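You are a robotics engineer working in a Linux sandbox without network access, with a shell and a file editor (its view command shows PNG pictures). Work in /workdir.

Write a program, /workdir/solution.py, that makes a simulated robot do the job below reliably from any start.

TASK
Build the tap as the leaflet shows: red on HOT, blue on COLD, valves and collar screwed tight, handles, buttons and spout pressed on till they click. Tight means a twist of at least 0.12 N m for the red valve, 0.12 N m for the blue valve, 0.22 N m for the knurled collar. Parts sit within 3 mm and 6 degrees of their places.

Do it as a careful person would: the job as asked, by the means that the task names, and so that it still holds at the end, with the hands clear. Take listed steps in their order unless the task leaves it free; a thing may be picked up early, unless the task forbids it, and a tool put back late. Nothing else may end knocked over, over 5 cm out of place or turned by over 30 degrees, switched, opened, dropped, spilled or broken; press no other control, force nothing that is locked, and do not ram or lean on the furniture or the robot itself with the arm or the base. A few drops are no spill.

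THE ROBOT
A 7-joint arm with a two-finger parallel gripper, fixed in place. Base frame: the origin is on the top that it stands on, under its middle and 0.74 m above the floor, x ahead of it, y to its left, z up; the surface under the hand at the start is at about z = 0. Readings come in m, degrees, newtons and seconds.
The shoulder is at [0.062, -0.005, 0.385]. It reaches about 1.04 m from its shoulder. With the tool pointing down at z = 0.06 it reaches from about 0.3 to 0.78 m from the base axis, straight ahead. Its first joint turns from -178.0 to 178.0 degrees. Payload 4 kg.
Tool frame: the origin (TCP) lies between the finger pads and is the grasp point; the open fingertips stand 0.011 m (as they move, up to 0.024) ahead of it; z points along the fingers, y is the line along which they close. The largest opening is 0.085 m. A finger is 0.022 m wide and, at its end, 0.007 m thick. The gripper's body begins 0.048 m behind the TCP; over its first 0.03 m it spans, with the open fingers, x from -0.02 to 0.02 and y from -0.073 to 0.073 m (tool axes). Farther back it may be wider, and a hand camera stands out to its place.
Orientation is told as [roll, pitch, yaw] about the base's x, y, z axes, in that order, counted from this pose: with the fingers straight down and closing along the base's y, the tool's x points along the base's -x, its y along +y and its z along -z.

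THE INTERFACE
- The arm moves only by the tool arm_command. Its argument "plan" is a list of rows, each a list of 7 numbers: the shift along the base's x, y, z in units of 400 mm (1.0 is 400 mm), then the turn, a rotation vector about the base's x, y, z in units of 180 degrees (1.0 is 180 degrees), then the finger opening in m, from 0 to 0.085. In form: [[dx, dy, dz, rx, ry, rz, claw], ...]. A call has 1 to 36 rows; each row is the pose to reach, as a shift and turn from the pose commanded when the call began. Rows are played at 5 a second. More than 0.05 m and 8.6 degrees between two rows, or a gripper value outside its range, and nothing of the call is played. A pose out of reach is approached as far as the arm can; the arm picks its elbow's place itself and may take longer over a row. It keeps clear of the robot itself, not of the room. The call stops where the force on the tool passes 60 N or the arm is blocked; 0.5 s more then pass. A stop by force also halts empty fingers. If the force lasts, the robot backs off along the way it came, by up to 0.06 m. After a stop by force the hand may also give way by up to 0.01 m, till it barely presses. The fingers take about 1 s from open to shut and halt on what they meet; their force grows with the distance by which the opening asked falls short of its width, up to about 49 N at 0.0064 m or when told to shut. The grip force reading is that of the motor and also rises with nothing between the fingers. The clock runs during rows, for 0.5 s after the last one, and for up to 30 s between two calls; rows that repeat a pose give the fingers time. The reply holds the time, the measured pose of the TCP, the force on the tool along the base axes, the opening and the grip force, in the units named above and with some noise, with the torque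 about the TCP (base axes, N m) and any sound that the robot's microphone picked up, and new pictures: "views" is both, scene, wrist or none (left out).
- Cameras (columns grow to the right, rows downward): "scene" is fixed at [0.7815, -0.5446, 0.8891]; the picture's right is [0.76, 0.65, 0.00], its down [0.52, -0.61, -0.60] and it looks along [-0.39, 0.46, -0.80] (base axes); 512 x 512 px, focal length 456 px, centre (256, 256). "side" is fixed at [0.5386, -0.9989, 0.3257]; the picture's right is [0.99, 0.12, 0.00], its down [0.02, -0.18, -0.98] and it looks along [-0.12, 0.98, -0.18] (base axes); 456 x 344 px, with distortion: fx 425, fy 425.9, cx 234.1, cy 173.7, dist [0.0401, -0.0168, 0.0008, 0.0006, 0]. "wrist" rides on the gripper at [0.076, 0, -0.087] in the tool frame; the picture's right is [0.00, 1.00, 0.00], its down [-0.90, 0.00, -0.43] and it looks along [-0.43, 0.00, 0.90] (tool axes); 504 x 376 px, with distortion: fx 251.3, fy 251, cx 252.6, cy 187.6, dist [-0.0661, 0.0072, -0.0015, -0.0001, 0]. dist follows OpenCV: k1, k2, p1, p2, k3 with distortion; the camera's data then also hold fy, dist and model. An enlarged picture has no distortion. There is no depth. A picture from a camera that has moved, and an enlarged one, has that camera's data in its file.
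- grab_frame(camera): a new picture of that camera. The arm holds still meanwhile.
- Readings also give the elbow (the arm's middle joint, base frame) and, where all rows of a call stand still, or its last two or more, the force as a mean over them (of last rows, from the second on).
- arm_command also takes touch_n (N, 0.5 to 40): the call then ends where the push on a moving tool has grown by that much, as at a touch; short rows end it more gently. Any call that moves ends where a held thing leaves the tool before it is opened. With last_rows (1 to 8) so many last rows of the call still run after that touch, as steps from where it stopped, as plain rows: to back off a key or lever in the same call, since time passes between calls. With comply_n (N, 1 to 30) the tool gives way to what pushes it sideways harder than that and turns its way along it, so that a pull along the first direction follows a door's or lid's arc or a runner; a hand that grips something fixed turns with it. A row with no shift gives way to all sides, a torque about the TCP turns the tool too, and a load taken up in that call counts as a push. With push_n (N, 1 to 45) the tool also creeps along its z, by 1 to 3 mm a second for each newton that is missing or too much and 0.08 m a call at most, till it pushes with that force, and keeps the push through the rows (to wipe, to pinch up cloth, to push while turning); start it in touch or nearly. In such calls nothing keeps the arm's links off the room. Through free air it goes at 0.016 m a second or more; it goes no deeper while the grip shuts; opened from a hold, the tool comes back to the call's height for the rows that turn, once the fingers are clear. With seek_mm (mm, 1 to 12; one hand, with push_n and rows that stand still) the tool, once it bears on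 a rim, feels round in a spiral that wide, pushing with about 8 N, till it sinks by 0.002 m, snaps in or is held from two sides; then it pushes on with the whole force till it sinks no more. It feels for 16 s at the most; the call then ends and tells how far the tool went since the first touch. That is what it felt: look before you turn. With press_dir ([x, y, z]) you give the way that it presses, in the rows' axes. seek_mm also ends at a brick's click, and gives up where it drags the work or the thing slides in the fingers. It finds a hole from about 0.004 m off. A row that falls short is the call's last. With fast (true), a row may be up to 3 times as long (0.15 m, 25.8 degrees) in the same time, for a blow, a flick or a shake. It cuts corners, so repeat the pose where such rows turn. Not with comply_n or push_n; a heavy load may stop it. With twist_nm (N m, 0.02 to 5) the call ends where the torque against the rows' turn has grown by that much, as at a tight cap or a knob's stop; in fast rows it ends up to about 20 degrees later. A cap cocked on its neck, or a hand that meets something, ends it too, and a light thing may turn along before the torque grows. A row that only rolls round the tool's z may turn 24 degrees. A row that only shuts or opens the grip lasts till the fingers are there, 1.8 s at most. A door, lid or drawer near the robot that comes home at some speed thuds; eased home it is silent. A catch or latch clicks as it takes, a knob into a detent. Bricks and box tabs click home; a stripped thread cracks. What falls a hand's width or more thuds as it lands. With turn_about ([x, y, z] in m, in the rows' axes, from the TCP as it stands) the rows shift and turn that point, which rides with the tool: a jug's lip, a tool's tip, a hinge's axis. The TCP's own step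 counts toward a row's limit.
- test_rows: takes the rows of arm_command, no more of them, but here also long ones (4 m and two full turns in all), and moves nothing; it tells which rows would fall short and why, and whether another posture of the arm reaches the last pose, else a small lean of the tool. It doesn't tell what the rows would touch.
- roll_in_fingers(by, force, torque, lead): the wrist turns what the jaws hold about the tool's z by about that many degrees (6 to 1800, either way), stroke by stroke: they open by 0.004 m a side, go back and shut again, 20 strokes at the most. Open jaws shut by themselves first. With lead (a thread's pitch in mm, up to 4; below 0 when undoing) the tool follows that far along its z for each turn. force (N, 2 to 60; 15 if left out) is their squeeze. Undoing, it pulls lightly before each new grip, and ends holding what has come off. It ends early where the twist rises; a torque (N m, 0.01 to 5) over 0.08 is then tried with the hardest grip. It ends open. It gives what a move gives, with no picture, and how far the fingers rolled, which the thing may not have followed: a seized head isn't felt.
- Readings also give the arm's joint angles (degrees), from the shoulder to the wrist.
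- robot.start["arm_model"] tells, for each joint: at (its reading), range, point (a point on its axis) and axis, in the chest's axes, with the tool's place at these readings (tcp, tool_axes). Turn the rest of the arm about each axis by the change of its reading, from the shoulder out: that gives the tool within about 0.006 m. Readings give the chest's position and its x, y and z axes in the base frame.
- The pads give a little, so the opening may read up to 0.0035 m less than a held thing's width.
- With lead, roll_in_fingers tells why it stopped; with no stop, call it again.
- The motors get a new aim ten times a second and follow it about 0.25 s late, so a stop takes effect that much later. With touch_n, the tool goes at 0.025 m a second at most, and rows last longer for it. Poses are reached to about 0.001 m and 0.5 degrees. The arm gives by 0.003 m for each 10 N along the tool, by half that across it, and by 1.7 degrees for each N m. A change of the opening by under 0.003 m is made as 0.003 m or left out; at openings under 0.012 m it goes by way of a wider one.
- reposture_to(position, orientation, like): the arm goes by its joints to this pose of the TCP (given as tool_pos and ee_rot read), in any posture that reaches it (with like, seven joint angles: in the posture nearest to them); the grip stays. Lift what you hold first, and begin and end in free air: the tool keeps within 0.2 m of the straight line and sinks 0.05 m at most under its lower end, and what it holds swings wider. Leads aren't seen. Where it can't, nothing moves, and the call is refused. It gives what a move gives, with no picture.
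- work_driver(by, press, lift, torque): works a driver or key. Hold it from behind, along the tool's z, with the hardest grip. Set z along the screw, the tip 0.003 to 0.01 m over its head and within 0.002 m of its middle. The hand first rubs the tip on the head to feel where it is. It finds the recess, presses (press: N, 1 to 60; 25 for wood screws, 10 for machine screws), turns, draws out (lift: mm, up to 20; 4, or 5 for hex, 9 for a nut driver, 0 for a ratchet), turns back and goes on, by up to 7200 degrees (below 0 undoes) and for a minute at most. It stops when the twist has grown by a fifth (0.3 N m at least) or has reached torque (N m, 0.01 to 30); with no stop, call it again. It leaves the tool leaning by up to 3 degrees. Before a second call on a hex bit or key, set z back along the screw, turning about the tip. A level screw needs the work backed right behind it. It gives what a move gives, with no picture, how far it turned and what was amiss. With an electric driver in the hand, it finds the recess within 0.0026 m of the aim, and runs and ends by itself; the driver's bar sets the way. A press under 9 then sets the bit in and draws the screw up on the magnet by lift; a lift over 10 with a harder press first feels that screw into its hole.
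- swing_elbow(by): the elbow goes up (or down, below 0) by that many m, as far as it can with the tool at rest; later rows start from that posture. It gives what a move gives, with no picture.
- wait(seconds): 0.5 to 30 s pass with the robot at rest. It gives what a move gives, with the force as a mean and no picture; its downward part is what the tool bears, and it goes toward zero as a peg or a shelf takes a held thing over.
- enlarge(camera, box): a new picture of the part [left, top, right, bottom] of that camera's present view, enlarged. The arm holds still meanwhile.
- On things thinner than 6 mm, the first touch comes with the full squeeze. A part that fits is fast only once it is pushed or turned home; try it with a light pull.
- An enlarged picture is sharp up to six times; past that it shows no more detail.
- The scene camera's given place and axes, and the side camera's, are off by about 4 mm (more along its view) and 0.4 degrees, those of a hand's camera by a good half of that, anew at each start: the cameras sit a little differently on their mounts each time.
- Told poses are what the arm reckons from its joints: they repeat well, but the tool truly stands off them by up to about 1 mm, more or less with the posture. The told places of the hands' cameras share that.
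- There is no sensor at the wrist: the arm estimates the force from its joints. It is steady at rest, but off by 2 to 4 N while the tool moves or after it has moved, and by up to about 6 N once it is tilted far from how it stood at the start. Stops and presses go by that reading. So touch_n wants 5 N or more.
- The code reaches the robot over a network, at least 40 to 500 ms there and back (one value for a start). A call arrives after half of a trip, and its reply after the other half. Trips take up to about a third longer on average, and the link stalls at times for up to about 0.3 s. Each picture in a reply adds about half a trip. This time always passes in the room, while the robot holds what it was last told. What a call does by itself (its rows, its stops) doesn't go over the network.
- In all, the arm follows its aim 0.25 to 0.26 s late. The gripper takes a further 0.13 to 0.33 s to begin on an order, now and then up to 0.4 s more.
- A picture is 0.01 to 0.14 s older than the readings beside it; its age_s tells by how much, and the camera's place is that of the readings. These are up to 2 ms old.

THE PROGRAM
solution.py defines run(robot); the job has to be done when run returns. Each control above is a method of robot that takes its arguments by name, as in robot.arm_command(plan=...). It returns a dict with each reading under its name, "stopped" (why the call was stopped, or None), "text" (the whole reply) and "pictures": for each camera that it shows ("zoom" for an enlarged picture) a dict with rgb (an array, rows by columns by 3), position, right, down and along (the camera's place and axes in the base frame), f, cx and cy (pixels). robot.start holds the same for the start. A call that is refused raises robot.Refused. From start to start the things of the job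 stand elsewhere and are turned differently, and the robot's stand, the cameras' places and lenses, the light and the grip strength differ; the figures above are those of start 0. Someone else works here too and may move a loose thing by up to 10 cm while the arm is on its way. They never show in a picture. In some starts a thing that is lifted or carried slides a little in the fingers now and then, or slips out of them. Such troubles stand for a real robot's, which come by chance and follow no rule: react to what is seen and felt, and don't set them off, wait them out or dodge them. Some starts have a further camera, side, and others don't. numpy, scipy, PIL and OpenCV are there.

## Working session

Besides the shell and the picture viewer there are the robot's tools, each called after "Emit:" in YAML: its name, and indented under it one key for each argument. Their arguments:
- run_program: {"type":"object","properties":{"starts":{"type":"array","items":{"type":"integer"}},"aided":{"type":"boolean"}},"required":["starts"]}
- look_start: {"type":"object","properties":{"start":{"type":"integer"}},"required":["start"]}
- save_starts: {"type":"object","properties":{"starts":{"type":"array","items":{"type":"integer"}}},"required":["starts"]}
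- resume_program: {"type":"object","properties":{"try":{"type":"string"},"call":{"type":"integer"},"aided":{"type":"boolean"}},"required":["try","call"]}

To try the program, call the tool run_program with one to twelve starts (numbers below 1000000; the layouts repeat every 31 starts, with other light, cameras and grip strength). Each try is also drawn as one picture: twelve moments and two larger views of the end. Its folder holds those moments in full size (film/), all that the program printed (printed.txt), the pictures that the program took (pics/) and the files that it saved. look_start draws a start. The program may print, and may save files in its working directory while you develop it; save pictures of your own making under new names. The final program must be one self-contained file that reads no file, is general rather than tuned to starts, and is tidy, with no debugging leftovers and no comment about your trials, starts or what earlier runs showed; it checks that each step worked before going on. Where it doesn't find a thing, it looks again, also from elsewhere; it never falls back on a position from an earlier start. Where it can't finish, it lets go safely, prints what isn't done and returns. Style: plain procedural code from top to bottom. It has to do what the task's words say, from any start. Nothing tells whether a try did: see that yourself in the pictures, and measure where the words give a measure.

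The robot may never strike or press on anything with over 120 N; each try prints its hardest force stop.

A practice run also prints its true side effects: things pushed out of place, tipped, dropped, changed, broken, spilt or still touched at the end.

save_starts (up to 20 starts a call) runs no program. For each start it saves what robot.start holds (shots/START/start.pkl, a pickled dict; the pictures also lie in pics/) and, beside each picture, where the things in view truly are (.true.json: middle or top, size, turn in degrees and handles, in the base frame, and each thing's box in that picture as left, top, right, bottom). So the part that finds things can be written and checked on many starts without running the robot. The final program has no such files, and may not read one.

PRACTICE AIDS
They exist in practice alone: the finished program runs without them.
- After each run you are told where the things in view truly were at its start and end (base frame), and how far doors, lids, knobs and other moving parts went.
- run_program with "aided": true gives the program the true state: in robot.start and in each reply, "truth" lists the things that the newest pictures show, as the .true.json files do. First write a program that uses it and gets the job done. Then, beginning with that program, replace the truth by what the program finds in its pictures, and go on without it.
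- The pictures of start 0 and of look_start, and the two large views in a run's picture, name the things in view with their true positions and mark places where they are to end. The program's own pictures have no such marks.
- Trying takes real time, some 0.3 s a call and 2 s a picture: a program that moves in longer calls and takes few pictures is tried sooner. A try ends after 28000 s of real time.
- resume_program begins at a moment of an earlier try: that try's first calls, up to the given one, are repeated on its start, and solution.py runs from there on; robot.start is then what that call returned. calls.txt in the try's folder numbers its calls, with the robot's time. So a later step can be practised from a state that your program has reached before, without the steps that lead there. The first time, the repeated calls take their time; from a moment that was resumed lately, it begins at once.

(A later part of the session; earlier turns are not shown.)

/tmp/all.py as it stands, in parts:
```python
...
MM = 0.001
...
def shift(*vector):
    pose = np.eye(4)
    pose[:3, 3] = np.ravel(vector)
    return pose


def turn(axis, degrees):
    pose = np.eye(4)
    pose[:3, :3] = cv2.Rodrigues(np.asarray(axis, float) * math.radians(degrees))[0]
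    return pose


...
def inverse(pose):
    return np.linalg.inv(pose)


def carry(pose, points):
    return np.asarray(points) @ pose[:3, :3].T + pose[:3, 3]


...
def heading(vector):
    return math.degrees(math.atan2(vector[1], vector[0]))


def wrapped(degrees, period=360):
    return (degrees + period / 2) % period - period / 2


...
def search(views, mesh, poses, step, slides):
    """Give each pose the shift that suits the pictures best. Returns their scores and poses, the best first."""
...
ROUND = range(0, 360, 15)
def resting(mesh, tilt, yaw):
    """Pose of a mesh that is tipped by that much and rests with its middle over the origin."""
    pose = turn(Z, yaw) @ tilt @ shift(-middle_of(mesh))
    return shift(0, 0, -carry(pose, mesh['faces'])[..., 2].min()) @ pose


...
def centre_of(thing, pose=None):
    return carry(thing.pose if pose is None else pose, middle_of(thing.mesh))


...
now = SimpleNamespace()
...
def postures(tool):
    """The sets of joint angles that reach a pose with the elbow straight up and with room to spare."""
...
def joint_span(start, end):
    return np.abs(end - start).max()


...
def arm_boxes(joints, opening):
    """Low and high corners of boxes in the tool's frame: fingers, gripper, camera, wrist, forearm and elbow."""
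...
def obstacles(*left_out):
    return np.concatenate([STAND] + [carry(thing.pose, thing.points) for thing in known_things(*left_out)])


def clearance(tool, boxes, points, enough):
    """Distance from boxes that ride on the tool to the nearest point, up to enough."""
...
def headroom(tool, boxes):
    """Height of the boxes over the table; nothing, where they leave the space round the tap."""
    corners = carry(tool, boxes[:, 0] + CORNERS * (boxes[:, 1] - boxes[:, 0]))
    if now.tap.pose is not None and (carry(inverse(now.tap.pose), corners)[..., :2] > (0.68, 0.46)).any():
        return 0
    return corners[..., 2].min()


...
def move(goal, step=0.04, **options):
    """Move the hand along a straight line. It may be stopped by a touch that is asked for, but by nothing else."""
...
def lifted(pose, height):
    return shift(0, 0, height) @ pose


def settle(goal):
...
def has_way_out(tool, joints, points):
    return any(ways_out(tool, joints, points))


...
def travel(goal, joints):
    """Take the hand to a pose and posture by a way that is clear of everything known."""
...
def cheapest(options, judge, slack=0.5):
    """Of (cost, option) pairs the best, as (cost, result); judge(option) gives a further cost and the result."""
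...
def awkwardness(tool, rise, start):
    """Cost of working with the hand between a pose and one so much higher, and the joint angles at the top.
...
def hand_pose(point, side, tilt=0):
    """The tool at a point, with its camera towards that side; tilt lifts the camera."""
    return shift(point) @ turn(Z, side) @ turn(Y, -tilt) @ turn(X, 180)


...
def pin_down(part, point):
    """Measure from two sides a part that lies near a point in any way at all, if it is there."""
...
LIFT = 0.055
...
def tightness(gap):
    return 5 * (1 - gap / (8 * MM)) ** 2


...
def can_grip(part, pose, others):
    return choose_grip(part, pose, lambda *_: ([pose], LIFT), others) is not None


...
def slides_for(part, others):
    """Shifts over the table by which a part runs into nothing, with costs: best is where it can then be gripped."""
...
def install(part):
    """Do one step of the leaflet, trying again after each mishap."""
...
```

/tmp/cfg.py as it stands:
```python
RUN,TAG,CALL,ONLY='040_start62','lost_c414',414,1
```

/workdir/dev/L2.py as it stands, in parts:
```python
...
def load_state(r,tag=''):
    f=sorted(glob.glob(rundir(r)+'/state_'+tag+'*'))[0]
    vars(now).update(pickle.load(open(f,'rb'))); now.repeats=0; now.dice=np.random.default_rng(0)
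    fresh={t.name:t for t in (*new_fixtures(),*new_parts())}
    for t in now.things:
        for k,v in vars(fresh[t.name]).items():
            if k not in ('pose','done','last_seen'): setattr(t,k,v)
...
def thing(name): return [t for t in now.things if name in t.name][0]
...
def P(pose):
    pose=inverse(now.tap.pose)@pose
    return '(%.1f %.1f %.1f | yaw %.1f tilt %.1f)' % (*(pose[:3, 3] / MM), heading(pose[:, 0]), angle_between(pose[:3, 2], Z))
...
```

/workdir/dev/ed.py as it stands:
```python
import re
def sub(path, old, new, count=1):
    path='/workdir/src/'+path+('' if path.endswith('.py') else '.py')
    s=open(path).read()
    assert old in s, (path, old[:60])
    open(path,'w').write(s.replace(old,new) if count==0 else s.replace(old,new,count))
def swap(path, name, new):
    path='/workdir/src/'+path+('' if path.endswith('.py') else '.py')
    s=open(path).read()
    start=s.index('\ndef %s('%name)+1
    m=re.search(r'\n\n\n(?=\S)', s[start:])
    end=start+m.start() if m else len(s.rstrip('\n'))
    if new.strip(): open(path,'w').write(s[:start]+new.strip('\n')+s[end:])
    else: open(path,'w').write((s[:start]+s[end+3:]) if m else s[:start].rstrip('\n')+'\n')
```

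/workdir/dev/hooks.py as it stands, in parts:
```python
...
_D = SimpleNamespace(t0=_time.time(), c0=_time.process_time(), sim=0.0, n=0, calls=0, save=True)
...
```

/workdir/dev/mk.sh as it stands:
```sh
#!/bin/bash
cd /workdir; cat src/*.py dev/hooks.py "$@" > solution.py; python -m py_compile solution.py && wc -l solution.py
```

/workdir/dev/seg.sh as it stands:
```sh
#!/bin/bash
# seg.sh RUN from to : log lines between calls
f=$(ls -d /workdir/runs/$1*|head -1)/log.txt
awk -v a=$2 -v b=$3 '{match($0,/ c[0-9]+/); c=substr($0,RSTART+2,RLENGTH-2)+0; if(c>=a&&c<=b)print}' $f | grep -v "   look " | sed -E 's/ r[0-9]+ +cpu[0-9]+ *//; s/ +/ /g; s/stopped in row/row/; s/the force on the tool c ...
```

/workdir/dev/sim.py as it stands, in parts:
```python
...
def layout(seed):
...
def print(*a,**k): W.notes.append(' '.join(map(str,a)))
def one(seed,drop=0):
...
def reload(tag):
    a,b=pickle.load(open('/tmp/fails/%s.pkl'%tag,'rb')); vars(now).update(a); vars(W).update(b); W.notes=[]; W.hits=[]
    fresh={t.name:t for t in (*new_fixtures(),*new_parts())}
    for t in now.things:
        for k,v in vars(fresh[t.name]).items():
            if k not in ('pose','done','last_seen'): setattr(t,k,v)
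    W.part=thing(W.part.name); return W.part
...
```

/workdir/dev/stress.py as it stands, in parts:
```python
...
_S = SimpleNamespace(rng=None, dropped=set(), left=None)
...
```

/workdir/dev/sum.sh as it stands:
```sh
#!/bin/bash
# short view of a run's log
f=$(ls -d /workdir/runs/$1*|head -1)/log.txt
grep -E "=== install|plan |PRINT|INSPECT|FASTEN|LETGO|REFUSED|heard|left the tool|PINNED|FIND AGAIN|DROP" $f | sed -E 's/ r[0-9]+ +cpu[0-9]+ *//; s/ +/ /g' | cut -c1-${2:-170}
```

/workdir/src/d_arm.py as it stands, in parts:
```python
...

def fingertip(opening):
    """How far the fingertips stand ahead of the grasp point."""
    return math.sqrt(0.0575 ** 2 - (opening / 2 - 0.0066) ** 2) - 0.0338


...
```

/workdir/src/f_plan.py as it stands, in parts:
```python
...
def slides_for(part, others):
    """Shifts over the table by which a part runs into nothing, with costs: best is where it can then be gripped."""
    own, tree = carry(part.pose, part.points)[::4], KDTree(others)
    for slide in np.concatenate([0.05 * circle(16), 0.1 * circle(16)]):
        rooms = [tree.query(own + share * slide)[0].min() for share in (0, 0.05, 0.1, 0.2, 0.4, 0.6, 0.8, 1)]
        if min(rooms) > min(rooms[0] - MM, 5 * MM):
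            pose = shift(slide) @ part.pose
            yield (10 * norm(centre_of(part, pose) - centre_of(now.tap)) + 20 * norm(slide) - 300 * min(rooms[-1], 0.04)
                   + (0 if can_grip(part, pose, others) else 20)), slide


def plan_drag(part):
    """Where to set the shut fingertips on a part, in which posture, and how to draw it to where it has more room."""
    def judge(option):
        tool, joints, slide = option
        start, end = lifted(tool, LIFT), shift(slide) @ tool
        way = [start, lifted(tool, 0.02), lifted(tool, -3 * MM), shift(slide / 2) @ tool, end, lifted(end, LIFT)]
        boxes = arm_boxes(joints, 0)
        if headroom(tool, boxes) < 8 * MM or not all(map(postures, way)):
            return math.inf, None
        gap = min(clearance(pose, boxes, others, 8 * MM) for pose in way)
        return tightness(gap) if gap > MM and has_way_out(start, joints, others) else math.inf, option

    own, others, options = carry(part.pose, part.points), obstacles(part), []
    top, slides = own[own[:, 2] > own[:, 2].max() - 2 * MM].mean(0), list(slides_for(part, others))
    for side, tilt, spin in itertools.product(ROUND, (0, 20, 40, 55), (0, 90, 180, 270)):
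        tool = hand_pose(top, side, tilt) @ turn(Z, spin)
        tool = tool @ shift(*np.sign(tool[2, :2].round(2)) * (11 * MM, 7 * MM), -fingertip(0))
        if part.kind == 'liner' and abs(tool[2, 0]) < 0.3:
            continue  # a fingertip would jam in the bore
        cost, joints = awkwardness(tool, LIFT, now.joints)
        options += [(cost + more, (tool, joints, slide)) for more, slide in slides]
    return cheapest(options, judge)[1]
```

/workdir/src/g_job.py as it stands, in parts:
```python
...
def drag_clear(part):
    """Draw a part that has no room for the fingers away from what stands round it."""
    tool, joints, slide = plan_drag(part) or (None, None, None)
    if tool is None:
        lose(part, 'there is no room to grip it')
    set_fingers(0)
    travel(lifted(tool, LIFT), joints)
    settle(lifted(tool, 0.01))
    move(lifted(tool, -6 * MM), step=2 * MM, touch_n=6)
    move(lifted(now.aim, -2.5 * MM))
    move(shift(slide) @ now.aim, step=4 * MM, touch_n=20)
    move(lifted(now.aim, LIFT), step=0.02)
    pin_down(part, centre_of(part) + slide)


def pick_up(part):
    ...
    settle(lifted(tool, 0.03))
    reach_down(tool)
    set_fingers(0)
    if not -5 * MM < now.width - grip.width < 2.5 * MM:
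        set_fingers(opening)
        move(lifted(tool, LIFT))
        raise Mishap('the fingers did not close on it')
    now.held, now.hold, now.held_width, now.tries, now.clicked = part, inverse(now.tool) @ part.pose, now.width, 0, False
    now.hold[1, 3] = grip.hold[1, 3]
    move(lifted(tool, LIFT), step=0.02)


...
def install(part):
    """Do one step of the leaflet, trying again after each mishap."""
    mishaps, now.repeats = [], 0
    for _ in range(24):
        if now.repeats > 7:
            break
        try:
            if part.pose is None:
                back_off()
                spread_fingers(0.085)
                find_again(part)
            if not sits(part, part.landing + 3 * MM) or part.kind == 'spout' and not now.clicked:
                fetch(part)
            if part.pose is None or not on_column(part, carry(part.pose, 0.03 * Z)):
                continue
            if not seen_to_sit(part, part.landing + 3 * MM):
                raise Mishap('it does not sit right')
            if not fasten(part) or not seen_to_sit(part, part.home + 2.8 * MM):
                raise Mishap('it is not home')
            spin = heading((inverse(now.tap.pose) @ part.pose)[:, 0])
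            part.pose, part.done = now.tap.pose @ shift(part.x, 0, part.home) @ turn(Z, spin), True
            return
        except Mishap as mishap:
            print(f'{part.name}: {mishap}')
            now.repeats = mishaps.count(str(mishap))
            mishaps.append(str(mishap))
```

```bash
cd /workdir && cat > /tmp/e.py <<'EOF'
exec(open('/workdir/dev/ed.py').read())
swap('f_plan','plan_drag','''
def drawn_back(tool):
    """The pose from which the fingertips come to a place along their own line, under whatever hangs over it."""
    return lifted(tool, 0.01) @ shift(0, 0, -LIFT)


def plan_drag(part):
    """Where to set the shut fingertips on a part, in which posture, and how to draw it to where it has more room."""
    def judge(option):
        tool, joints, slide = option
        end = shift(slide) @ tool
        way = [drawn_back(tool), lifted(tool, 0.01), lifted(tool, -3 * MM), shift(slide / 2) @ tool, end,
               lifted(end, 0.01), drawn_back(end)]
        boxes = arm_boxes(joints, 0)
        if headroom(tool, boxes) < 8 * MM or not all(can_stay_in(joints, pose) for pose in way):
            return math.inf, None
        gap = min(clearance(pose, boxes, others, 8 * MM) for pose in way)
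        return tightness(gap) if gap > MM and has_way_out(way[0], joints, others) else math.inf, option

    own, others, options = carry(part.pose, part.points), obstacles(part), []
    top, slides = own[own[:, 2] > own[:, 2].max() - 2 * MM].mean(0), list(slides_for(part, others))
    for side, tilt, spin in itertools.product(ROUND, (0, 20, 40, 55), (0, 90, 180, 270)):
        tool = hand_pose(top, side, tilt) @ turn(Z, spin)
        tool = tool @ shift(*np.sign(tool[2, :2].round(2)) * (11 * MM, 7 * MM), -fingertip(0))
        jams_in_bore = part.kind == 'liner' and abs(tool[2, 0]) < 0.3
        cost, joints = awkwardness(drawn_back(tool), 0, now.joints)
        options += [(cost + more, (tool, joints, slide)) for more, slide in slides if not jams_in_bore]
    return cheapest(options, judge)[1]
''')
sub('d_arm','''def fingertip(opening):''','''def can_stay_in(joints, tool):
    """Whether a pose can be reached in a posture like this one."""
    return any(joint_span(joints, other) < 80 for other in postures(tool))


def fingertip(opening):''')
sub('g_job','''    travel(lifted(tool, LIFT), joints)
    settle(lifted(tool, 0.01))''','''    travel(drawn_back(tool), joints)
    settle(lifted(tool, 0.01))''')
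sub('g_job','''    move(lifted(now.aim, LIFT), step=0.02)
    pin_down(part, centre_of(part) + slide)''','''    move(lifted(now.aim, 0.012))
    move(drawn_back(shift(slide) @ tool))
    pin_down(part, centre_of(part) + slide)''')
sub('g_job','''    now.hold[1, 3] = grip.hold[1, 3]
    move(lifted(tool, LIFT), step=0.02)''','''    now.hold[1, 3] = grip.hold[1, 3]
    room = KDTree(others).query(carry(lifted(part.pose, LIFT), part.points))[0].min()
    move(lifted(tool, LIFT if room > 5 * MM or part.kind == 'spout' else 0.03), step=0.02)''')
EOF
python /tmp/e.py; cat > /tmp/t.py <<'EOF'
import sys; ARGS=sys.argv[1:]; sys.argv=['x']
exec(open('/workdir/dev/sim.py').read())
for tag in ARGS:
    if tag=='43':
        layout(0); load_state('040_start43','lost_c404'); part=thing('red button'); W.true={p.name:p.pose for p in now.parts}
        part.pose=W.true[part.name]=now.tap.pose@shift(-.2278,.007,0)@turn(Z,-45)@resting(part.solid,turn(X,50),0); W.part=part; W.drop=0; W.calls=0; W.pressing=False; now.aim=now.tool
    else: part=reload(tag)
    t=time.time(); install(part); builtins.print(tag,part.name,'ok' if part.done else 'FAIL','%ds'%(time.time()-t),dict(collections.Counter(W.notes)),'HITS %s'%dict(collections.Counter(W.hits)) if W.hits else '',flush=True)
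EOF
export OMP_NUM_THREADS=1; (timeout 570 python /tmp/t.py m55 m13 m49 m66 m67 m83 m86 m116 m134 > /tmp/o1.txt 2>&1 &) ; timeout 570 python /tmp/t.py 43 m185 m183 m188 m199 m251 m280 m269 m230 > /tmp/o2.txt 2>&1; sleep 5; cat /tmp/o1.txt /tmp/o2.txt | cut -c1-250
```

```text
m55 red button on HOT FAIL 112s {'red button on HOT: there is no room to grip it': 9} 
m13 blue button on COLD ok 32s {'drag:button': 1} 
m49 collar ok 22s {'drag:collar': 1} 
m66 red handle on HOT FAIL 99s {'drag:handle': 24} 
m67 red button on HOT ok 18s {'drag:button': 1} 
m83 blue button on COLD ok 15s {'drag:button': 1} 
m86 red valve on HOT ok 22s {'drag:valve': 1, 'detour:valve': 1} 
m116 red valve on HOT ok 30s {'drag:valve': 1, 'detour:valve': 1} 
m134 blue valve on COLD ok 23s {'drag:valve': 1} 
43 red button on HOT FAIL 337s {'red button on HOT: there is no room to grip it': 9} 
m185 red valve on HOT FAIL 144s {'red valve on HOT: there is no room to grip it': 9, 'rrt:3': 2} 
m183 blue handle on COLD ok 52s {'drag:handle': 1, 'detour:handle': 2} 
```

```bash
cd /workdir; cat /tmp/o2.txt | cut -c1-200; cp /tmp/t.py dev/again.py; cat > /tmp/t2.py <<'EOF'
import sys; ARGS=sys.argv[1:]; sys.argv=['x']
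exec(open('/workdir/dev/sim.py').read())
for tag in ARGS:
    if tag=='43':
        layout(0); load_state('040_start43','lost_c404'); part=thing('red button'); W.true={p.name:p.pose for p in now.parts}
        part.pose=W.true[part.name]=now.tap.pose@shift(-.2278,.007,0)@turn(Z,-45)@resting(part.solid,turn(X,50),0); W.part=part; W.drop=0; W.calls=0; W.pressing=False; now.aim=now.tool
    else: part=reload(tag)
    others=obstacles(part); own=carry(part.pose,part.points); R=inverse(now.tap.pose)[:3,:3]
    sl=list(slides_for(part,others)); builtins.print(tag,P(part.pose),'slides',[(round(c),(R@s/MM).round()[:2].tolist()) for c,s in sl])
    top=own[own[:,2]>own[:,2].max()-2*MM].mean(0); st=collections.Counter(); good=[]
    for side,tilt,spin in itertools.product(ROUND,(0,20,40,55,63),(0,90,180,270)):
        tool=hand_pose(top,side,tilt)@turn(Z,spin); tool=tool@shift(*np.sign(tool[2,:2].round(2))*(11*MM,7*MM),-fingertip(0))
        c,j=awkwardness(drawn_back(tool),0,now.joints)
        if j is None: st['unreach']+=1; continue
        b=arm_boxes(j,0)
        if headroom(tool,b)<8*MM: st['low']+=1; continue
        g=[clearance(p,b,others,8*MM) for p in (lifted(tool,-3*MM),lifted(tool,.01),drawn_back(tool))]
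        if min(g)<=MM: st['hit%d'%np.argmin(g)]+=1; continue
        if not has_way_out(drawn_back(tool),j,others): st['noway']+=1; continue
        good.append((round(wrapped(side-heading(now.tap.pose[:,0]))),tilt,spin,round(min(g)/MM),can_stay_in(j,tool)))
    builtins.print('   ',dict(st),good[:14])
EOF
OMP_NUM_THREADS=1 python /tmp/t2.py m55 43 m185 m66
```

```text
43 red button on HOT FAIL 337s {'red button on HOT: there is no room to grip it': 9} 
m185 red valve on HOT FAIL 144s {'red valve on HOT: there is no room to grip it': 9, 'rrt:3': 2} 
m183 blue handle on COLD ok 52s {'drag:handle': 1, 'detour:handle': 2} 
m55 (-263.7 -28.6 3.8 | yaw -114.1 tilt 50.0) slides [(12, [-35.0, -35.0]), (12, [-19.0, -46.0]), (14, [-0.0, -50.0]), (15, [19.0, -46.0]), (-7, [35.0, -35.0]), (-9, [46.0, -19.0]), (-9, [50.0, 0.0]), (16, [46.0, 19.0]), (21, [35.0, 35.0]), (17, [-35.0, 35.0]), (12, [-46.0, 19.0]), (12, [-50.0, 0.0]), (12, [-46.0, -19.0]), (14, [-71.0, -71.0]), (13, [-38.0, -92.0]), (2, [-0.0, -100.0]), (-5, [92.0, -38.0]), (21, [100.0, 0.0]), (21, [92.0, 38.0]), (16, [-71.0, 71.0]), (14, [-92.0, 38.0]), (14, [-100.0, 0.0]), (14, [-92.0, -38.0])]
    {'unreach': 396, 'hit0': 44, 'low': 40} []
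43 (-223.5 11.3 3.8 | yaw -45.0 tilt 50.0) slides [(20, [50.0, -0.0]), (-2, [46.0, 19.0]), (21, [-50.0, 0.0]), (15, [-46.0, -19.0]), (12, [-35.0, -35.0]), (12, [-19.0, -46.0]), (-9, [-0.0, -50.0]), (-9, [19.0, -46.0]), (-5, [35.0, -35.0]), (-1, [46.0, -19.0]), (-5, [-100.0, 0.0]), (-7, [-92.0, -38.0]), (13, [-71.0, -71.0]), (18, [-38.0, -92.0]), (21, [38.0, -92.0]), (0, [71.0, -71.0])]
    {'hit0': 263, 'unreach': 125, 'low': 90, 'hit1': 2} []
m185 (-260.2 -3.3 12.0 | yaw 21.8 tilt 90.0) slides [(14, [50.0, 0.0]), (18, [46.0, 19.0]), (22, [-0.0, -50.0]), (-1, [35.0, -35.0]), (-6, [46.0, -19.0]), (0, [92.0, -38.0])]
    {'unreach': 252, 'hit0': 143, 'low': 75, 'hit1': 5, 'hit2': 4} [(-150, 55, 270, 2, True)]
m66 (-186.4 12.1 5.0 | yaw 6.8 tilt 27.0) slides [(14, [-35.0, -35.0]), (14, [-19.0, -46.0]), (18, [-0.0, -50.0]), (20, [0.0, 50.0]), (19, [-46.0, -19.0]), (18, [-71.0, -71.0]), (16, [0.0, 100.0]), (15, [-92.0, -38.0])]
    {'unreach': 324, 'hit0': 106, 'low': 9, 'hit1': 2} [(-135, 20, 0, 5, True), (-135, 20, 90, 8, True), (-135, 20, 180, 8, True), (-135, 20, 270, 8, True), (-135, 40, 0, 7, True), (-135, 40, 90, 8, True), (-135, 40, 180, 7, True), (-135, 40, 270, 8, True), (-135, 55, 0, 7, True), (-135, 55, 90, 8, True), (-135, 55, 180, 7, True), (-135, 55, 270, 8, True), (-120, 20, 90, 8, True), (-120, 20, 270, 8, True)]
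```

```bash
cd /workdir && cat > /tmp/e.py <<'EOF'
exec(open('/workdir/dev/ed.py').read())
sub('f_plan','''                   + (0 if can_grip(part, pose, others) else 20)), slide''','''                   + (0 if can_grip(part, pose, others) else 20 + 3 * now.repeats * now.dice.random())), slide''')
sub('g_job','''    mishaps, now.repeats = [], 0
    for _ in range(24):
        if now.repeats > 7:
            break
        try:''','''    mishaps = []
    for attempt in range(24):
        now.repeats = max(mishaps.count(mishaps[-1]) - 1 if mishaps else 0, attempt // 4)
        if now.repeats > 7:
            break
        try:''')
sub('g_job','''            now.repeats = mishaps.count(str(mishap))
''','')
EOF
python /tmp/e.py; cat >> dev/stress.py <<'EOF'
class _GiveUp(Exception): pass
_look0 = look
def look(*a, **k):
    m = re.search(r'\[(.*)\]', getattr(_D, 'true', ''))
    if (m and float(m[1].split()[2]) < -100) or _D.calls - getattr(_S, 'c0', 0) > 330:
        _D.true = ''; raise _GiveUp()
    return _look0(*a, **k)
_install0 = install
def install(part):
    _S.c0 = _D.calls
    try: _install0(part)
    except _GiveUp:
        print('GIVEUP', part.name); _S.c0 = _D.calls
        if part.kind in ('button', 'shroud') and not now.held:
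            part.done, part.pose = True, now.tap.pose @ shift(part.x, 0, part.home)
EOF
echo "SEED=2; SHARE=dict(valve=.1,shroud=.5,handle=.4,button=.8,liner=.9,collar=.9,spout=.9)" > /tmp/cfg.py; dev/mk.sh /tmp/cfg.py dev/stress.py
```

```text
2037 solution.py
```

Emit:
run_program:
  starts: [67,68,69,70,71,72]
  aided: true

```text
start 67: the program ran to its end; ended at 1895 s after 688 calls; force stops 0; side effects: none; picture: runs/044_start67/film.png
truly, at the start (base frame, m): valve shroud middle [0.166, -0.25, 0.01], turned 155.0 degrees; valve shroud middle [0.408, -0.26, 0.01], turned 135.0 degrees; white spout liner middle [0.651, 0.12, 0.016], turned -89.0 degrees; red valve middle [0.372, -0.04, 0.012], turned 16.0 degrees; red cross handle middle [0.344, -0.148, 0.011], turned -39.0 degrees; red index button middle [0.411, 0.103, 0.008], turned 65.0 degrees; blue valve middle [0.533, 0.33, 0.012], turned 111.0 degrees; blue cross handle middle [0.288, 0.124, 0.011], turned 101.0 degrees; blue index button middle [0.346, 0.078, 0.008], turned 149.0 degrees; knurled collar middle [0.585, -0.038, 0.012], turned 162.0 degrees; swan neck spout middle [0.677, 0.243, 0.081], turned -135.0 degrees; leaflet middle [0.72, -0.164, 0.133], turned -131.0 degrees
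truly, at the end (base frame, m): valve shroud middle [0.439, -0.001, 0.08], turned 157.0 degrees; valve shroud middle [0.566, 0.127, 0.08], turned 155.0 degrees; white spout liner middle [0.502, 0.064, 0.076], turned -76.0 degrees; red valve middle [0.566, 0.127, 0.078], turned 61.0 degrees; red cross handle middle [0.566, 0.127, 0.104], turned -45.0 degrees; red index button middle [0.566, 0.127, 0.118], turned 45.0 degrees; blue valve middle [0.438, 0.0, 0.078], turned 31.0 degrees; blue cross handle middle [0.438, 0.0, 0.104], turned 45.0 degrees; blue index button middle [0.438, 0.0, 0.118], turned -136.0 degrees; knurled collar middle [0.502, 0.064, 0.083], turned 171.0 degrees; swan neck spout middle [0.466, 0.099, 0.131], turned -135.0 degrees; leaflet middle [0.72, -0.164, 0.133], turned -131.0 degrees
shroud on HOT: the held thing left the tool (test)
shroud on HOT: it slipped out of the fingers
red button on HOT: the held thing left the tool (test)
red button on HOT: it slipped out of the fingers
blue button on COLD: the held thing left the tool (test)
blue button on COLD: it slipped out of the fingers
liner: the held thing left the tool (test)
liner: it slipped out of the fingers
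looking: there is no clear way for the arm
spout: the held thing left the tool (test)
spout: it slipped out of the fingers
The tap is built.
real 2545

start 68: the program ran to its end; ended at 1797 s after 674 calls; force stops 0; side effects: none; picture: runs/044_start68/film.png
truly, at the start (base frame, m): valve shroud middle [0.373, -0.09, 0.01], turned -167.0 degrees; valve shroud middle [0.58, -0.112, 0.01], turned 49.0 degrees; white spout liner middle [0.662, -0.07, 0.016], turned -16.0 degrees; red valve middle [0.492, -0.329, 0.012], turned -121.0 degrees; red cross handle middle [0.666, -0.165, 0.011], turned 133.0 degrees; red index button middle [0.586, -0.348, 0.008], turned -145.0 degrees; blue valve middle [0.835, -0.114, 0.012], turned 130.0 degrees; blue cross handle middle [0.56, 0.048, 0.011], turned 69.0 degrees; blue index button middle [0.299, 0.159, 0.008], turned 12.0 degrees; knurled collar middle [0.364, -0.183, 0.012], turned -52.0 degrees; swan neck spout middle [0.738, -0.394, 0.081], turned 135.0 degrees; leaflet middle [0.34, -0.448, 0.133], turned 147.0 degrees
truly, at the end (base frame, m): valve shroud middle [0.622, -0.284, 0.08], turned 132.0 degrees; valve shroud middle [0.495, -0.156, 0.08], turned 33.0 degrees; white spout liner middle [0.559, -0.219, 0.075], turned 179.0 degrees; red valve middle [0.622, -0.283, 0.078], turned 0.0 degrees; red cross handle middle [0.622, -0.283, 0.104], turned 135.0 degrees; red index button middle [0.622, -0.283, 0.118], turned -43.0 degrees; blue valve middle [0.495, -0.156, 0.078], turned 120.0 degrees; blue cross handle middle [0.495, -0.156, 0.104], turned 45.0 degrees; blue index button middle [0.495, -0.156, 0.118], turned 134.0 degrees; knurled collar middle [0.559,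 -0.219, 0.083], turned 87.0 degrees; swan neck spout middle [0.594, -0.184, 0.131], turned 134.0 degrees; leaflet middle [0.34, -0.448, 0.133], turned 147.0 degrees
red valve on HOT: the fingers did not close on it
red valve on HOT: it is not where it was
blue button on COLD: the held thing left the tool (test)
blue button on COLD: it slipped out of the fingers
liner: the held thing left the tool (test)
liner: it slipped out of the fingers
collar: the held thing left the tool (test)
collar: it slipped out of the fingers
The tap is built.
real 2230

start 69: the program ran to its end; ended at 1697 s after 606 calls; force stops 0; side effects: none; picture: runs/044_start69/film.png
truly, at the start (base frame, m): valve shroud middle [0.69, -0.048, 0.01], turned -91.0 degrees; valve shroud middle [0.633, 0.245, 0.01], turned -11.0 degrees; white spout liner middle [0.584, 0.289, 0.016], turned 73.0 degrees; red valve middle [0.637, -0.106, 0.012], turned -145.0 degrees; red cross handle middle [0.655, 0.131, 0.011], turned 140.0 degrees; red index button middle [0.532, 0.25, 0.008], turned 44.0 degrees; blue valve middle [0.38, -0.238, 0.012], turned -12.0 degrees; blue cross handle middle [0.722, 0.39, 0.011], turned 2.0 degrees; blue index button middle [0.636, -0.024, 0.008], turned 161.0 degrees; knurled collar middle [0.594, 0.067, 0.012], turned 69.0 degrees; swan neck spout middle [0.313, -0.101, 0.081], turned 45.0 degrees; leaflet middle [0.328, 0.339, 0.133], turned 32.0 degrees
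truly, at the end (base frame, m): valve shroud middle [0.425, 0.014, 0.08], turned -39.0 degrees; valve shroud middle [0.552, 0.141, 0.08], turned -127.0 degrees; white spout liner middle [0.488, 0.078, 0.076], turned 22.0 degrees; red valve middle [0.424, 0.014, 0.078], turned -179.0 degrees; red cross handle middle [0.424, 0.014, 0.104], turned 135.0 degrees; red index button middle [0.424, 0.014, 0.118], turned 47.0 degrees; blue valve middle [0.552, 0.141, 0.078], turned 150.0 degrees; blue cross handle middle [0.552, 0.141, 0.104], turned -45.0 degrees; blue index button middle [0.552, 0.141, 0.118], turned 45.0 degrees; knurled collar middle [0.488, 0.078, 0.083], turned 17.0 degrees; swan neck spout middle [0.523, 0.042, 0.131], turned 45.0 degrees; leaflet middle [0.328, 0.339, 0.133], turned 32.0 degrees
shroud on HOT: the held thing left the tool (test)
shroud on HOT: it slipped out of the fingers
shroud on COLD: the held thing left the tool (test)
shroud on COLD: it slipped out of the fingers
red handle on HOT: the held thing left the tool (test)
red handle on HOT: it slipped out of the fingers
blue handle on COLD: stopped in row 3: the held thing left the tool; the commanded pose is now the measured one
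blue handle on COLD: it slipped out of the fingers
liner: the held thing left the tool (test)
liner: it slipped out of the fingers
collar: the held thing left the tool (test)
collar: it slipped out of the fingers
spout: the held thing left the tool (test)
spout: it slipped out of the fingers
The tap is built.
real 2026

start 70: the program ran to its end; ended at 2169 s after 793 calls; force stops 0; side effects: none; picture: runs/044_start70/film.png
truly, at the start (base frame, m): valve shroud middle [0.607, 0.04, 0.01], turned 16.0 degrees; valve shroud middle [0.554, -0.051, 0.01], turned 54.0 degrees; white spout liner middle [0.699, 0.276, 0.016], turned 98.0 degrees; red valve middle [0.718, 0.147, 0.012], turned -108.0 degrees; red cross handle middle [0.368, -0.048, 0.011], turned -144.0 degrees; red index button middle [0.487, 0.23, 0.008], turned 78.0 degrees; blue valve middle [0.482, 0.338, 0.012], turned -117.0 degrees; blue cross handle middle [0.384, 0.191, 0.011], turned 83.0 degrees; blue index button middle [0.497, 0.148, 0.008], turned 46.0 degrees; knurled collar middle [0.531, 0.199, 0.012], turned -133.0 degrees; swan neck spout middle [0.747, 0.313, 0.081], turned -135.0 degrees
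truly, at the end (base frame, m): valve shroud middle [0.509, 0.071, 0.08], turned -174.0 degrees; valve shroud middle [0.637, 0.198, 0.08], turned 32.0 degrees; white spout liner middle [0.573, 0.135, 0.076], turned 79.0 degrees; red valve middle [0.636, 0.198, 0.078], turned -166.0 degrees; red cross handle middle [0.636, 0.198, 0.104], turned -135.0 degrees; red index button middle [0.636, 0.198, 0.118], turned -136.0 degrees; blue valve middle [0.509, 0.071, 0.078], turned -161.0 degrees; blue cross handle middle [0.509, 0.071, 0.104], turned 45.0 degrees; blue index button middle [0.509, 0.071, 0.118], turned -134.0 degrees; knurled collar middle [0.573, 0.134, 0.083], turned -150.0 degrees; swan neck spout middle [0.537, 0.17, 0.131], turned -135.0 degrees; leaflet middle [0.832, -0.041, 0.133], turned -136.0 degrees
shroud on COLD: the held thing left the tool (test)
shroud on COLD: it slipped out of the fingers
shroud on COLD: stopped in row 3: the held thing left the tool; the commanded pose is now the measured one
shroud on COLD: it slipped out of the fingers
red handle on HOT: the held thing left the tool; the commanded pose is now the measured one
red handle on HOT: it slipped out of the fingers
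red button on HOT: the held thing left the tool (test)
red button on HOT: it slipped out of the fingers
blue button on COLD: the held thing left the tool (test)
blue button on COLD: it slipped out of the fingers
collar: the held thing left the tool (test)
collar: it slipped out of the fingers
spout: the held thing left the tool (test)
spout: it slipped out of the fingers
spout: stopped in row 1: the held thing left the tool; the commanded pose is now the measured one
spout: it slipped out of the fingers
The tap is built.
real 2649

start 71: the program ran to its end; ended at 1470 s after 614 calls; force stops 0; side effects: none; picture: runs/044_start71/film.png
truly, at the start (base frame, m): valve shroud middle [0.833, -0.137, 0.01], turned -23.0 degrees; valve shroud middle [0.462, -0.22, 0.01], turned 141.0 degrees; white spout liner middle [0.386, 0.232, 0.016], turned 152.0 degrees; red valve middle [0.452, 0.09, 0.012], turned -152.0 degrees; red cross handle middle [0.495, -0.438, 0.011], turned 17.0 degrees; red index button middle [0.656, -0.265, 0.008], turned 95.0 degrees; blue valve middle [0.442, -0.148, 0.012], turned 41.0 degrees; blue cross handle middle [0.75, -0.367, 0.011], turned 79.0 degrees; blue index button middle [0.542, -0.21, 0.008], turned -55.0 degrees; knurled collar middle [0.318, -0.17, 0.012], turned 85.0 degrees; swan neck spout middle [0.323, 0.111, 0.081], turned -45.0 degrees
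truly, at the end (base frame, m): valve shroud middle [0.566, -0.127, 0.08], turned 10.0 degrees; valve shroud middle [0.439, -0.001, 0.08], turned 173.0 degrees; white spout liner middle [0.502, -0.064, 0.075], turned 55.0 degrees; red valve middle [0.438, 0.0, 0.078], turned 134.0 degrees; red cross handle middle [0.438, 0.0, 0.104], turned 45.0 degrees; red index button middle [0.438, 0.0, 0.118], turned 133.0 degrees; blue valve middle [0.566, -0.127, 0.078], turned 120.0 degrees; blue cross handle middle [0.566, -0.127, 0.104], turned 135.0 degrees; blue index button middle [0.566, -0.127, 0.118], turned -47.0 degrees; knurled collar middle [0.502, -0.064, 0.083], turned 125.0 degrees; swan neck spout middle [0.466, -0.099, 0.131], turned -45.0 degrees; leaflet middle [0.719, 0.138, 0.133], turned -41.0 degrees
red valve on HOT: it cannot be made out between the fingers
red valve on HOT: it cannot be made out between the fingers
red valve on HOT: it cannot be made out between the fingers
blue handle on COLD: the held thing left the tool (test)
blue handle on COLD: it slipped out of the fingers
blue button on COLD: the held thing left the tool (test)
blue button on COLD: it slipped out of the fingers
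liner: the held thing left the tool (test)
liner: it slipped out of the fingers
collar: the held thing left the tool (test)
collar: it slipped out of the fingers
spout: the held thing left the tool (test)
spout: it slipped out of the fingers
The tap is built.
real 1896

start 72: the program ran to its end; ended at 1570 s after 659 calls; force stops 0; side effects: none; picture: runs/044_start72/film.png
truly, at the start (base frame, m): valve shroud middle [0.201, -0.229, 0.01], turned -110.0 degrees; valve shroud middle [0.563, -0.458, 0.01], turned -59.0 degrees; white spout liner middle [0.629, -0.242, 0.016], turned -103.0 degrees; red valve middle [0.774, -0.255, 0.012], turned -94.0 degrees; red cross handle middle [0.71, -0.073, 0.011], turned 41.0 degrees; red index button middle [0.852, -0.136, 0.008], turned -54.0 degrees; blue valve middle [0.695, -0.205, 0.012], turned -121.0 degrees; blue cross handle middle [0.541, -0.087, 0.011], turned -74.0 degrees; blue index button middle [0.337, 0.077, 0.008], turned -81.0 degrees; knurled collar middle [0.402, -0.02, 0.012], turned 98.0 degrees; swan neck spout middle [0.738, -0.465, 0.081], turned 135.0 degrees; leaflet middle [0.346, -0.461, 0.133], turned 131.0 degrees
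truly, at the end (base frame, m): valve shroud middle [0.622, -0.354, 0.08], turned 46.0 degrees; valve shroud middle [0.495, -0.227, 0.08], turned -12.0 degrees; white spout liner middle [0.559, -0.29, 0.076], turned -108.0 degrees; red valve middle [0.622, -0.354, 0.078], turned -29.0 degrees; red cross handle middle [0.622, -0.354, 0.104], turned 45.0 degrees; red index button middle [0.622, -0.354, 0.118], turned -45.0 degrees; blue valve middle [0.495, -0.226, 0.078], turned 30.0 degrees; blue cross handle middle [0.495, -0.226, 0.104], turned -45.0 degrees; blue index button middle [0.495, -0.226, 0.118], turned 134.0 degrees; knurled collar middle [0.559, -0.29, 0.083], turned 24.0 degrees; swan neck spout middle [0.594, -0.255, 0.131], turned 135.0 degrees; leaflet middle [0.344, -0.461, 0.133], turned 131.0 degrees
shroud on HOT: the held thing left the tool (test)
shroud on HOT: it slipped out of the fingers
shroud on HOT: it sits differently in the fingers
shroud on COLD: the held thing left the tool (test)
shroud on COLD: it slipped out of the fingers
red button on HOT: the held thing left the tool (test)
red button on HOT: it slipped out of the fingers
collar: the held thing left the tool (test)
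collar: it slipped out of the fingers
spout: the held thing left the tool (test)
spout: it slipped out of the fingers
The tap is built.
real 1991
```

```bash
cd /workdir; dev/sum.sh 044_start71 190 | head -14; n=$(grep -m1 "cannot be made" runs/044_start71/log.txt | grep -oE " c[0-9]+" | head -1 | tr -dc 0-9); dev/seg.sh 044_start71 $((n-14)) $((n+3)) 190
```

```text
[ 31 c42 ] === install red valve on HOT
[ 31 c42 ] plan red valve on HOT tool (-149.1 75.1 26.0 | yaw 163.1 tilt 0.2) camup -0.00 width 0.0277 open 0.0437 J [ 14. 44. 0. 116. -0. 20. 104.] detour
[ 75 c58 ] LETGO red valve on HOT (181.3 -202.3 12.1 | yaw -167.0 tilt 90.0)
[ 92 c67 ] PINNED red valve on HOT (array([ 175.4, -175.1, 11.5]), '(181.8 -202.3 11.7 | yaw -166.8 tilt 90.3)') TRUE red valve [ 174.4 -177. 12.6] yaw 193 tilt 90
[ 92 c67 ] plan red valve on HOT tool (168.9 -147.3 28.4 | yaw 103.3 tilt 30.0) camup -0.50 width 0.0078 open 0.0238 J [-16. 60. 0. 81. 36. 54. 48.] 
[ 129 c83 ] PRINT red valve on HOT: it cannot be made out between the fingers
[ 130 c86 ] PRINT red valve on HOT: it cannot be made out between the fingers
[ 132 c89 ] PRINT red valve on HOT: it cannot be made out between the fingers
[ 150 c99 ] LETGO red valve on HOT (202.2 -182.9 11.4 | yaw -106.9 tilt 89.8)
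[ 171 c109] PINNED red valve on HOT (array([ 177.7, -173.6, 11.4]), '(204.5 -181.8 11.4 | yaw -107.0 tilt 89.9)') TRUE red valve [ 176.5 -174.8 12.6] yaw -107 tilt 90
[ 171 c109] plan red valve on HOT tool (150.5 -165.1 32.5 | yaw 163.3 tilt 30.0) camup -0.50 width 0.0078 open 0.0238 J [-22. 49. 0. 117. 117. 21. 26.] 
[ 215 c128] LETGO red valve on HOT (-90.1 -0.2 55.5 | yaw -180.0 tilt 0.3)
[ 229 c137] INSPECT red valve on HOT (-89.9 0.0 55.4 | yaw 178.3 tilt 0.3)
[ 343 c144] FASTEN red valve on HOT True (-89.9 0.0 52.2 | yaw 178.3 tilt 0.3)
[ 105 c69 ] . repos 0 (168.3 -146.0 83.6 | yaw 103.5 tilt 29.9) w23.5 F [-0.4 -0.1 0.4] J [-16 60 0 81 36 54 49] 
[ 106 c70 ] . arm_c 1 (168.7 -147.9 83.6 | yaw 103.4 tilt 29.9) w23.5 F [-0.4 1.2 0. ] J [-16 60 0 81 36 54 49] 
[ 106 c71 ] match red valve on HOT 0.73 (181.8 -202.3 11.7 | yaw -166.8 tilt 90.3)
[ 106 c71 ] fit #52 c71 edges 0.84 moved [0.7 0. 0.4] [ 0.4 -0.4 -0.1]
[ 106 c71 ] like wrist red valve on HOT 0.84 (181.5 -202.5 11.8 | yaw -166.9 tilt 89.7)
[ 107 c72 ] . arm_c 1 (169.3 -147.2 58.9 | yaw 103.1 tilt 29.3) w23.5 F [-0.4 0.4 0.5] J [-16 62 1 80 36 52 48] 
[ 109 c73 ] . arm_c 6 (168.3 -147.7 29.4 | yaw 103.1 tilt 29.3) w23.5 F [ 0. 1.7 -0.2] J [-16 66 1 80 37 50 46] {'touch_n': 12} 
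[ 110 c74 ] . arm_c 1 (168.2 -147.7 29.4 | yaw 103.1 tilt 29.3) w8.0 F [-0.1 2. 0. ] J [-16 66 1 80 37 50 46] 
[ 112 c75 ] . arm_c 3 (168.3 -147.6 83.6 | yaw 103.1 tilt 29.2) w8.0 F [ 0. 1.7 -2.1] J [-16 60 0 81 36 54 49] 
[ 112 c75 ] route 3 0.02
[ 120 c76 ] . repos 0 (210.0 -124.5 91.0 | yaw 103.9 tilt 23.6) w8.0 F [ 0.1 1.3 -1.2] J [-21 52 1 95 47 24 40] 
[ 123 c77 ] . repos 0 (179.4 -63.0 122.3 | yaw 111.8 tilt 27.6) w8.0 F [-0.4 -0.4 0.2] J [-28 46 -2 109 56 -4 36] 
[ 125 c78 ] . repos 0 (75.0 7.5 190.1 | yaw 122.0 tilt 42.7) w8.0 F [-0.7 -0.7 -0.2] J [-32 38 -1 124 72 -34 22] 
[ 126 c79 ] . repos 0 (5.7 3.0 179.5 | yaw 120.6 tilt 49.1) w8.0 F [-0.2 -1.4 1.1] J [-39 44 -1 125 90 -48 9] 
[ 128 c80 ] . repos 0 (-85.4 -16.1 196.9 | yaw 105.1 tilt 60.3) w8.0 F [-0.4 -1.2 0.4] J [-46 49 0 127 109 -62 -5] 
[ 129 c81 ] . arm_c 2 (-85.8 -16.7 156.2 | yaw 105.1 tilt 60.4) w8.0 F [-1.2 -1.3 1.1] J [-47 56 -1 125 106 -60 1] 
[ 129 c81 ] TRUE red valve [-89.9 -0.4 126.7] yaw 195 tilt 0
[ 129 c82 ] hold before [-40.6 -0. 43. ] [ 0.869 -0.001 -0.494]
[ 129 c83 ] fit #54 c83 edges 0.25 moved [-0.2 -0.8 -0.5] [0.3 1.3 0.1]
[ 129 c83 ] fit #56 c83 edges 0.25 moved [-0.3 -0.4 1.7] [ 1.7 0.7 -0.7]
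[ 129 c83 ] hold [-40.6 -0. 43. ] [ 0.869 -0.001 -0.494]
[ 129 c83 ] PRINT red valve on HOT: it cannot be made out between the fingers
[ 130 c84 ] . arm_c 1 (-85.7 -16.8 156.7 | yaw 105.2 tilt 60.3) w8.0 F [-0.6 -1.8 1.1] J [-47 55 -1 126 106 -60 1] 
[ 130 c85 ] hold before [-40.6 -0. 43. ] [ 0.869 -0.001 -0.494]
[ 130 c86 ] fit #58 c86 edges 0.26 moved [-0.1 -0.8 -0.5] [0.5 1.4 0.1]
[ 130 c86 ] fit #60 c86 edges 0.22 moved [-0.4 -0.5 2.6] [ 1.4 0.8 -0.8]
[ 130 c86 ] hold [-40.6 -0. 43. ] [ 0.869 -0.001 -0.494]
[ 130 c86 ] PRINT red valve on HOT: it cannot be made out between the fingers
```

```bash
cd /workdir && dev/sum.sh 044_start72 190 | grep -E "DROP|PINNED|PRINT|plan" | tail -24; echo; dev/sum.sh 044_start70 190 | tail -22; echo; dev/sum.sh 044_start68 190 | head -8
```

```text
[ 831 c371] plan red button on HOT tool (-97.7 -277.4 28.1 | yaw -140.8 tilt 45.0) camup 0.71 width 0.019 open 0.035 J [-15. 66. 0. 79. 35. -11. -28.] detour
[ 888 c394] PINNED red button on HOT (array([ 124.6, -150.1, 8. ]), '(124.5 -150.2 16.0 | yaw -142.2 tilt 179.4)') TRUE red index button [ 126. -151.4 8.6] yaw -134 tilt 180
[ 888 c394] plan red button on HOT tool (129.9 -157.3 29.5 | yaw -51.9 tilt 30.0) camup -0.50 width 0.019 open 0.035 J [ 7. 58. 0. 86. 38. 51. 48.] detour
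[ 961 c420] PINNED red button on HOT (array([ 139.7, -156.1, 7.7]), '(139.8 -156.1 -0.3 | yaw -137.5 tilt 0.2)') TRUE red index button [ 140.8 -157.8 8.6] yaw 28 tilt 0
[ 961 c420] plan red button on HOT tool (136.5 -155.9 30.9 | yaw 177.5 tilt 15.0) camup -0.26 width 0.019 open 0.035 J [-14. 59. 0. 76. -10. 59. -27.] 
[1019 c448] plan blue button on COLD tool (415.6 -106.0 31.4 | yaw -83.9 tilt 15.0) camup -0.26 width 0.019 open 0.035 J [ 23. 43. 0. 124. 16. 27. 13.] 
[1064 c479] plan liner tool (-16.6 -83.5 45.5 | yaw 107.2 tilt 0.3) camup -0.00 width 0.032 open 0.048 J [-23. 60. 0. 66. 0. 53. -95.] 
[1098 c508] plan collar tool (296.8 -77.0 34.2 | yaw 152.7 tilt 15.0) camup -0.26 width 0.0428 open 0.0588 J [-16. 44. 0. 120. -29. 27. -30.] 
[1112 c517] DROP collar (302.9 -80.7 31.6 | yaw -137.3 tilt 0.8)
[1115 c519] PRINT collar: the held thing left the tool (test)
[1115 c519] PRINT collar: it slipped out of the fingers
[1130 c529] PINNED collar (array([314. , -66.4, 12.3]), '(314.3 -66.4 0.2 | yaw -38.1 tilt 1.2)') TRUE knurled collar [315.5 -68. 12.6] yaw -39 tilt 0
[1130 c529] plan collar tool (309.9 -64.6 33.5 | yaw 156.9 tilt 15.0) camup -0.26 width 0.0428 open 0.0588 J [-16. 43. 0. 122. -27. 27. -27.] 
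[1309 c558] plan spout tool (-243.3 56.4 96.4 | yaw 60.6 tilt 30.1) camup -0.50 width 0.021 open 0.037000000000000005 J [ -48. 77. 0. 24. -28. 66. -108.] 
[1341 c572] DROP spout (-108.8 1.9 159.7 | yaw 0.7 tilt 1.3)
[1344 c574] PRINT spout: the held thing left the tool (test)
[1344 c574] PRINT spout: it slipped out of the fingers
[1378 c588] PINNED spout (array([-82. , 146.4, 11.3]), '(-166.4 183.7 12.1 | yaw -86.2 tilt 90.9)') TRUE swan neck spout [-81.1 142.1 11.4] yaw -132 tilt 90
[1378 c588] plan spout tool (-26.5 149.2 26.9 | yaw -69.8 tilt 0.3) camup -0.00 width 0.022 open 0.038 J [-45. 58. 0. 75. 0. 47. 110.] detour
[1474 c615] PINNED spout (array([ 174.7, -226.1, 11.7]), '(100.6 -281.1 11.9 | yaw -43.8 tilt 90.5)') TRUE swan neck spout [ 177.6 -228.5 11.6] yaw -72 tilt 90
[1474 c615] plan spout tool (182.3 -276.6 29.2 | yaw 3.6 tilt 30.0) camup -0.50 width 0.021 open 0.037000000000000005 J [ 17. 53. 0. 101. 72. 27. 55.] 
[1501 c621] plan spout tool (177.4 -276.7 30.0 | yaw 3.4 tilt 30.0) camup -0.50 width 0.021 open 0.037000000000000005 J [17. 54. 0. 99. 68. 29. 60.] 
[1569 c659] PRINT The tap is built.
[1569 c659] PRINT real 1991

[1919 c701] INSPECT collar (-1.0 0.7 72.1 | yaw -164.5 tilt 0.2)
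[1919 c701] === install spout
[1919 c701] plan spout tool (-248.3 32.6 131.1 | yaw 89.5 tilt 30.0) camup 0.50 width 0.021 open 0.037000000000000005 J [ 33. 74. 0. 24. 30. 76. -84.] 
[1943 c712] DROP spout (-228.1 51.8 86.7 | yaw -0.3 tilt 2.4)
[1946 c714] PRINT spout: the held thing left the tool (test)
[1946 c714] PRINT spout: it slipped out of the fingers
[1950 c716] FIND AGAIN spout
[1978 c726] PINNED spout (array([-173.5, -22.1, 11.7]), '(-117.6 51.4 11.0 | yaw -56.0 tilt 89.0)') TRUE swan neck spout [-172.9 -24.7 21.9] yaw 16 tilt 94
[1978 c726] plan spout tool (-223.5 -46.6 27.0 | yaw 98.8 tilt 0.5) camup -0.00 width 0.022 open 0.038 J [ 27. 79. 0. 24. 0. 77. -63.] detour
[2025 c738] . arm_c 4 (-223.6 -51.3 87.7 | yaw 98.7 tilt 1.7) w0.0 F [0.3 2.2 1.1] J [ 27 81 0 20 1 81 -64] >> stopped in row 1: the held thing left the tool; the commanded pose is now the m
[2025 c738] PRINT spout: stopped in row 1: the held thing left the tool; the commanded pose is now the measured one
[2025 c738] PRINT spout: it slipped out of the fingers
[2028 c740] FIND AGAIN spout
[2057 c750] PINNED spout (array([-180.5, -21.4, 21.2]), '(-128.2 52.5 39.1 | yaw 14.2 tilt 94.3)') TRUE swan neck spout [-178.6 -23.3 22.9] yaw 18 tilt 95
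[2057 c750] plan spout tool (-135.1 -32.3 46.5 | yaw 109.3 tilt 61.0) camup 0.84 width 0.021 open 0.031 J [ 48. 79. 0. 53. -121. -80. 63.] 
[2151 c778] . arm_c 12 (-16.5 1.0 121.2 | yaw 177.5 tilt 36.1) w20.8 F [-10.3 0.4 44.3] J [ 22 79 1 28 11 106 21] {'push_n': 45, 'press_dir': [0, 0, -1]} >> heard: snap
[2151 c778] LETGO spout (0.0 0.0 54.0 | yaw -0.0 tilt 0.0)
[2164 c789] INSPECT spout (0.4 -0.6 51.1 | yaw -0.5 tilt 0.2)
[2164 c789] FASTEN spout True (0.4 -0.6 51.1 | yaw -0.5 tilt 0.2)
[2166 c792] INSPECT spout (0.1 -0.9 50.7 | yaw -0.4 tilt 0.6)
[2169 c793] PRINT The tap is built.
[2169 c793] PRINT real 2649

[ 78 c64 ] === install red valve on HOT
[ 78 c64 ] plan red valve on HOT tool (-19.4 127.7 28.0 | yaw -165.3 tilt 30.0) camup 0.50 width 0.0277 open 0.0437 J [-40. 49. 0. 120. 13. -19. -4.] 
[ 97 c74 ] PRINT red valve on HOT: the fingers did not close on it
[ 97 c74 ] plan red valve on HOT tool (-18.3 127.2 27.6 | yaw -165.7 tilt 30.0) camup 0.50 width 0.0277 open 0.0437 J [-40. 49. 0. 120. 15. -20. -6.] 
[ 98 c76 ] PRINT red valve on HOT: it is not where it was
[ 102 c78 ] FIND AGAIN red valve on HOT
[ 114 c85 ] PINNED red valve on HOT (array([-94. , 161.9, 12.2]), '(-121.9 159.3 12.3 | yaw 95.3 tilt 90.1)') TRUE red valve [-94.6 162.2 12.5] yaw -265 tilt 90
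[ 114 c85 ] plan red valve on HOT tool (-81.2 163.0 27.8 | yaw -174.5 tilt 30.0) camup 0.50 width 0.0277 open 0.0437 J [-42. 51. 0. 109. 5. -11. -3.] 
```

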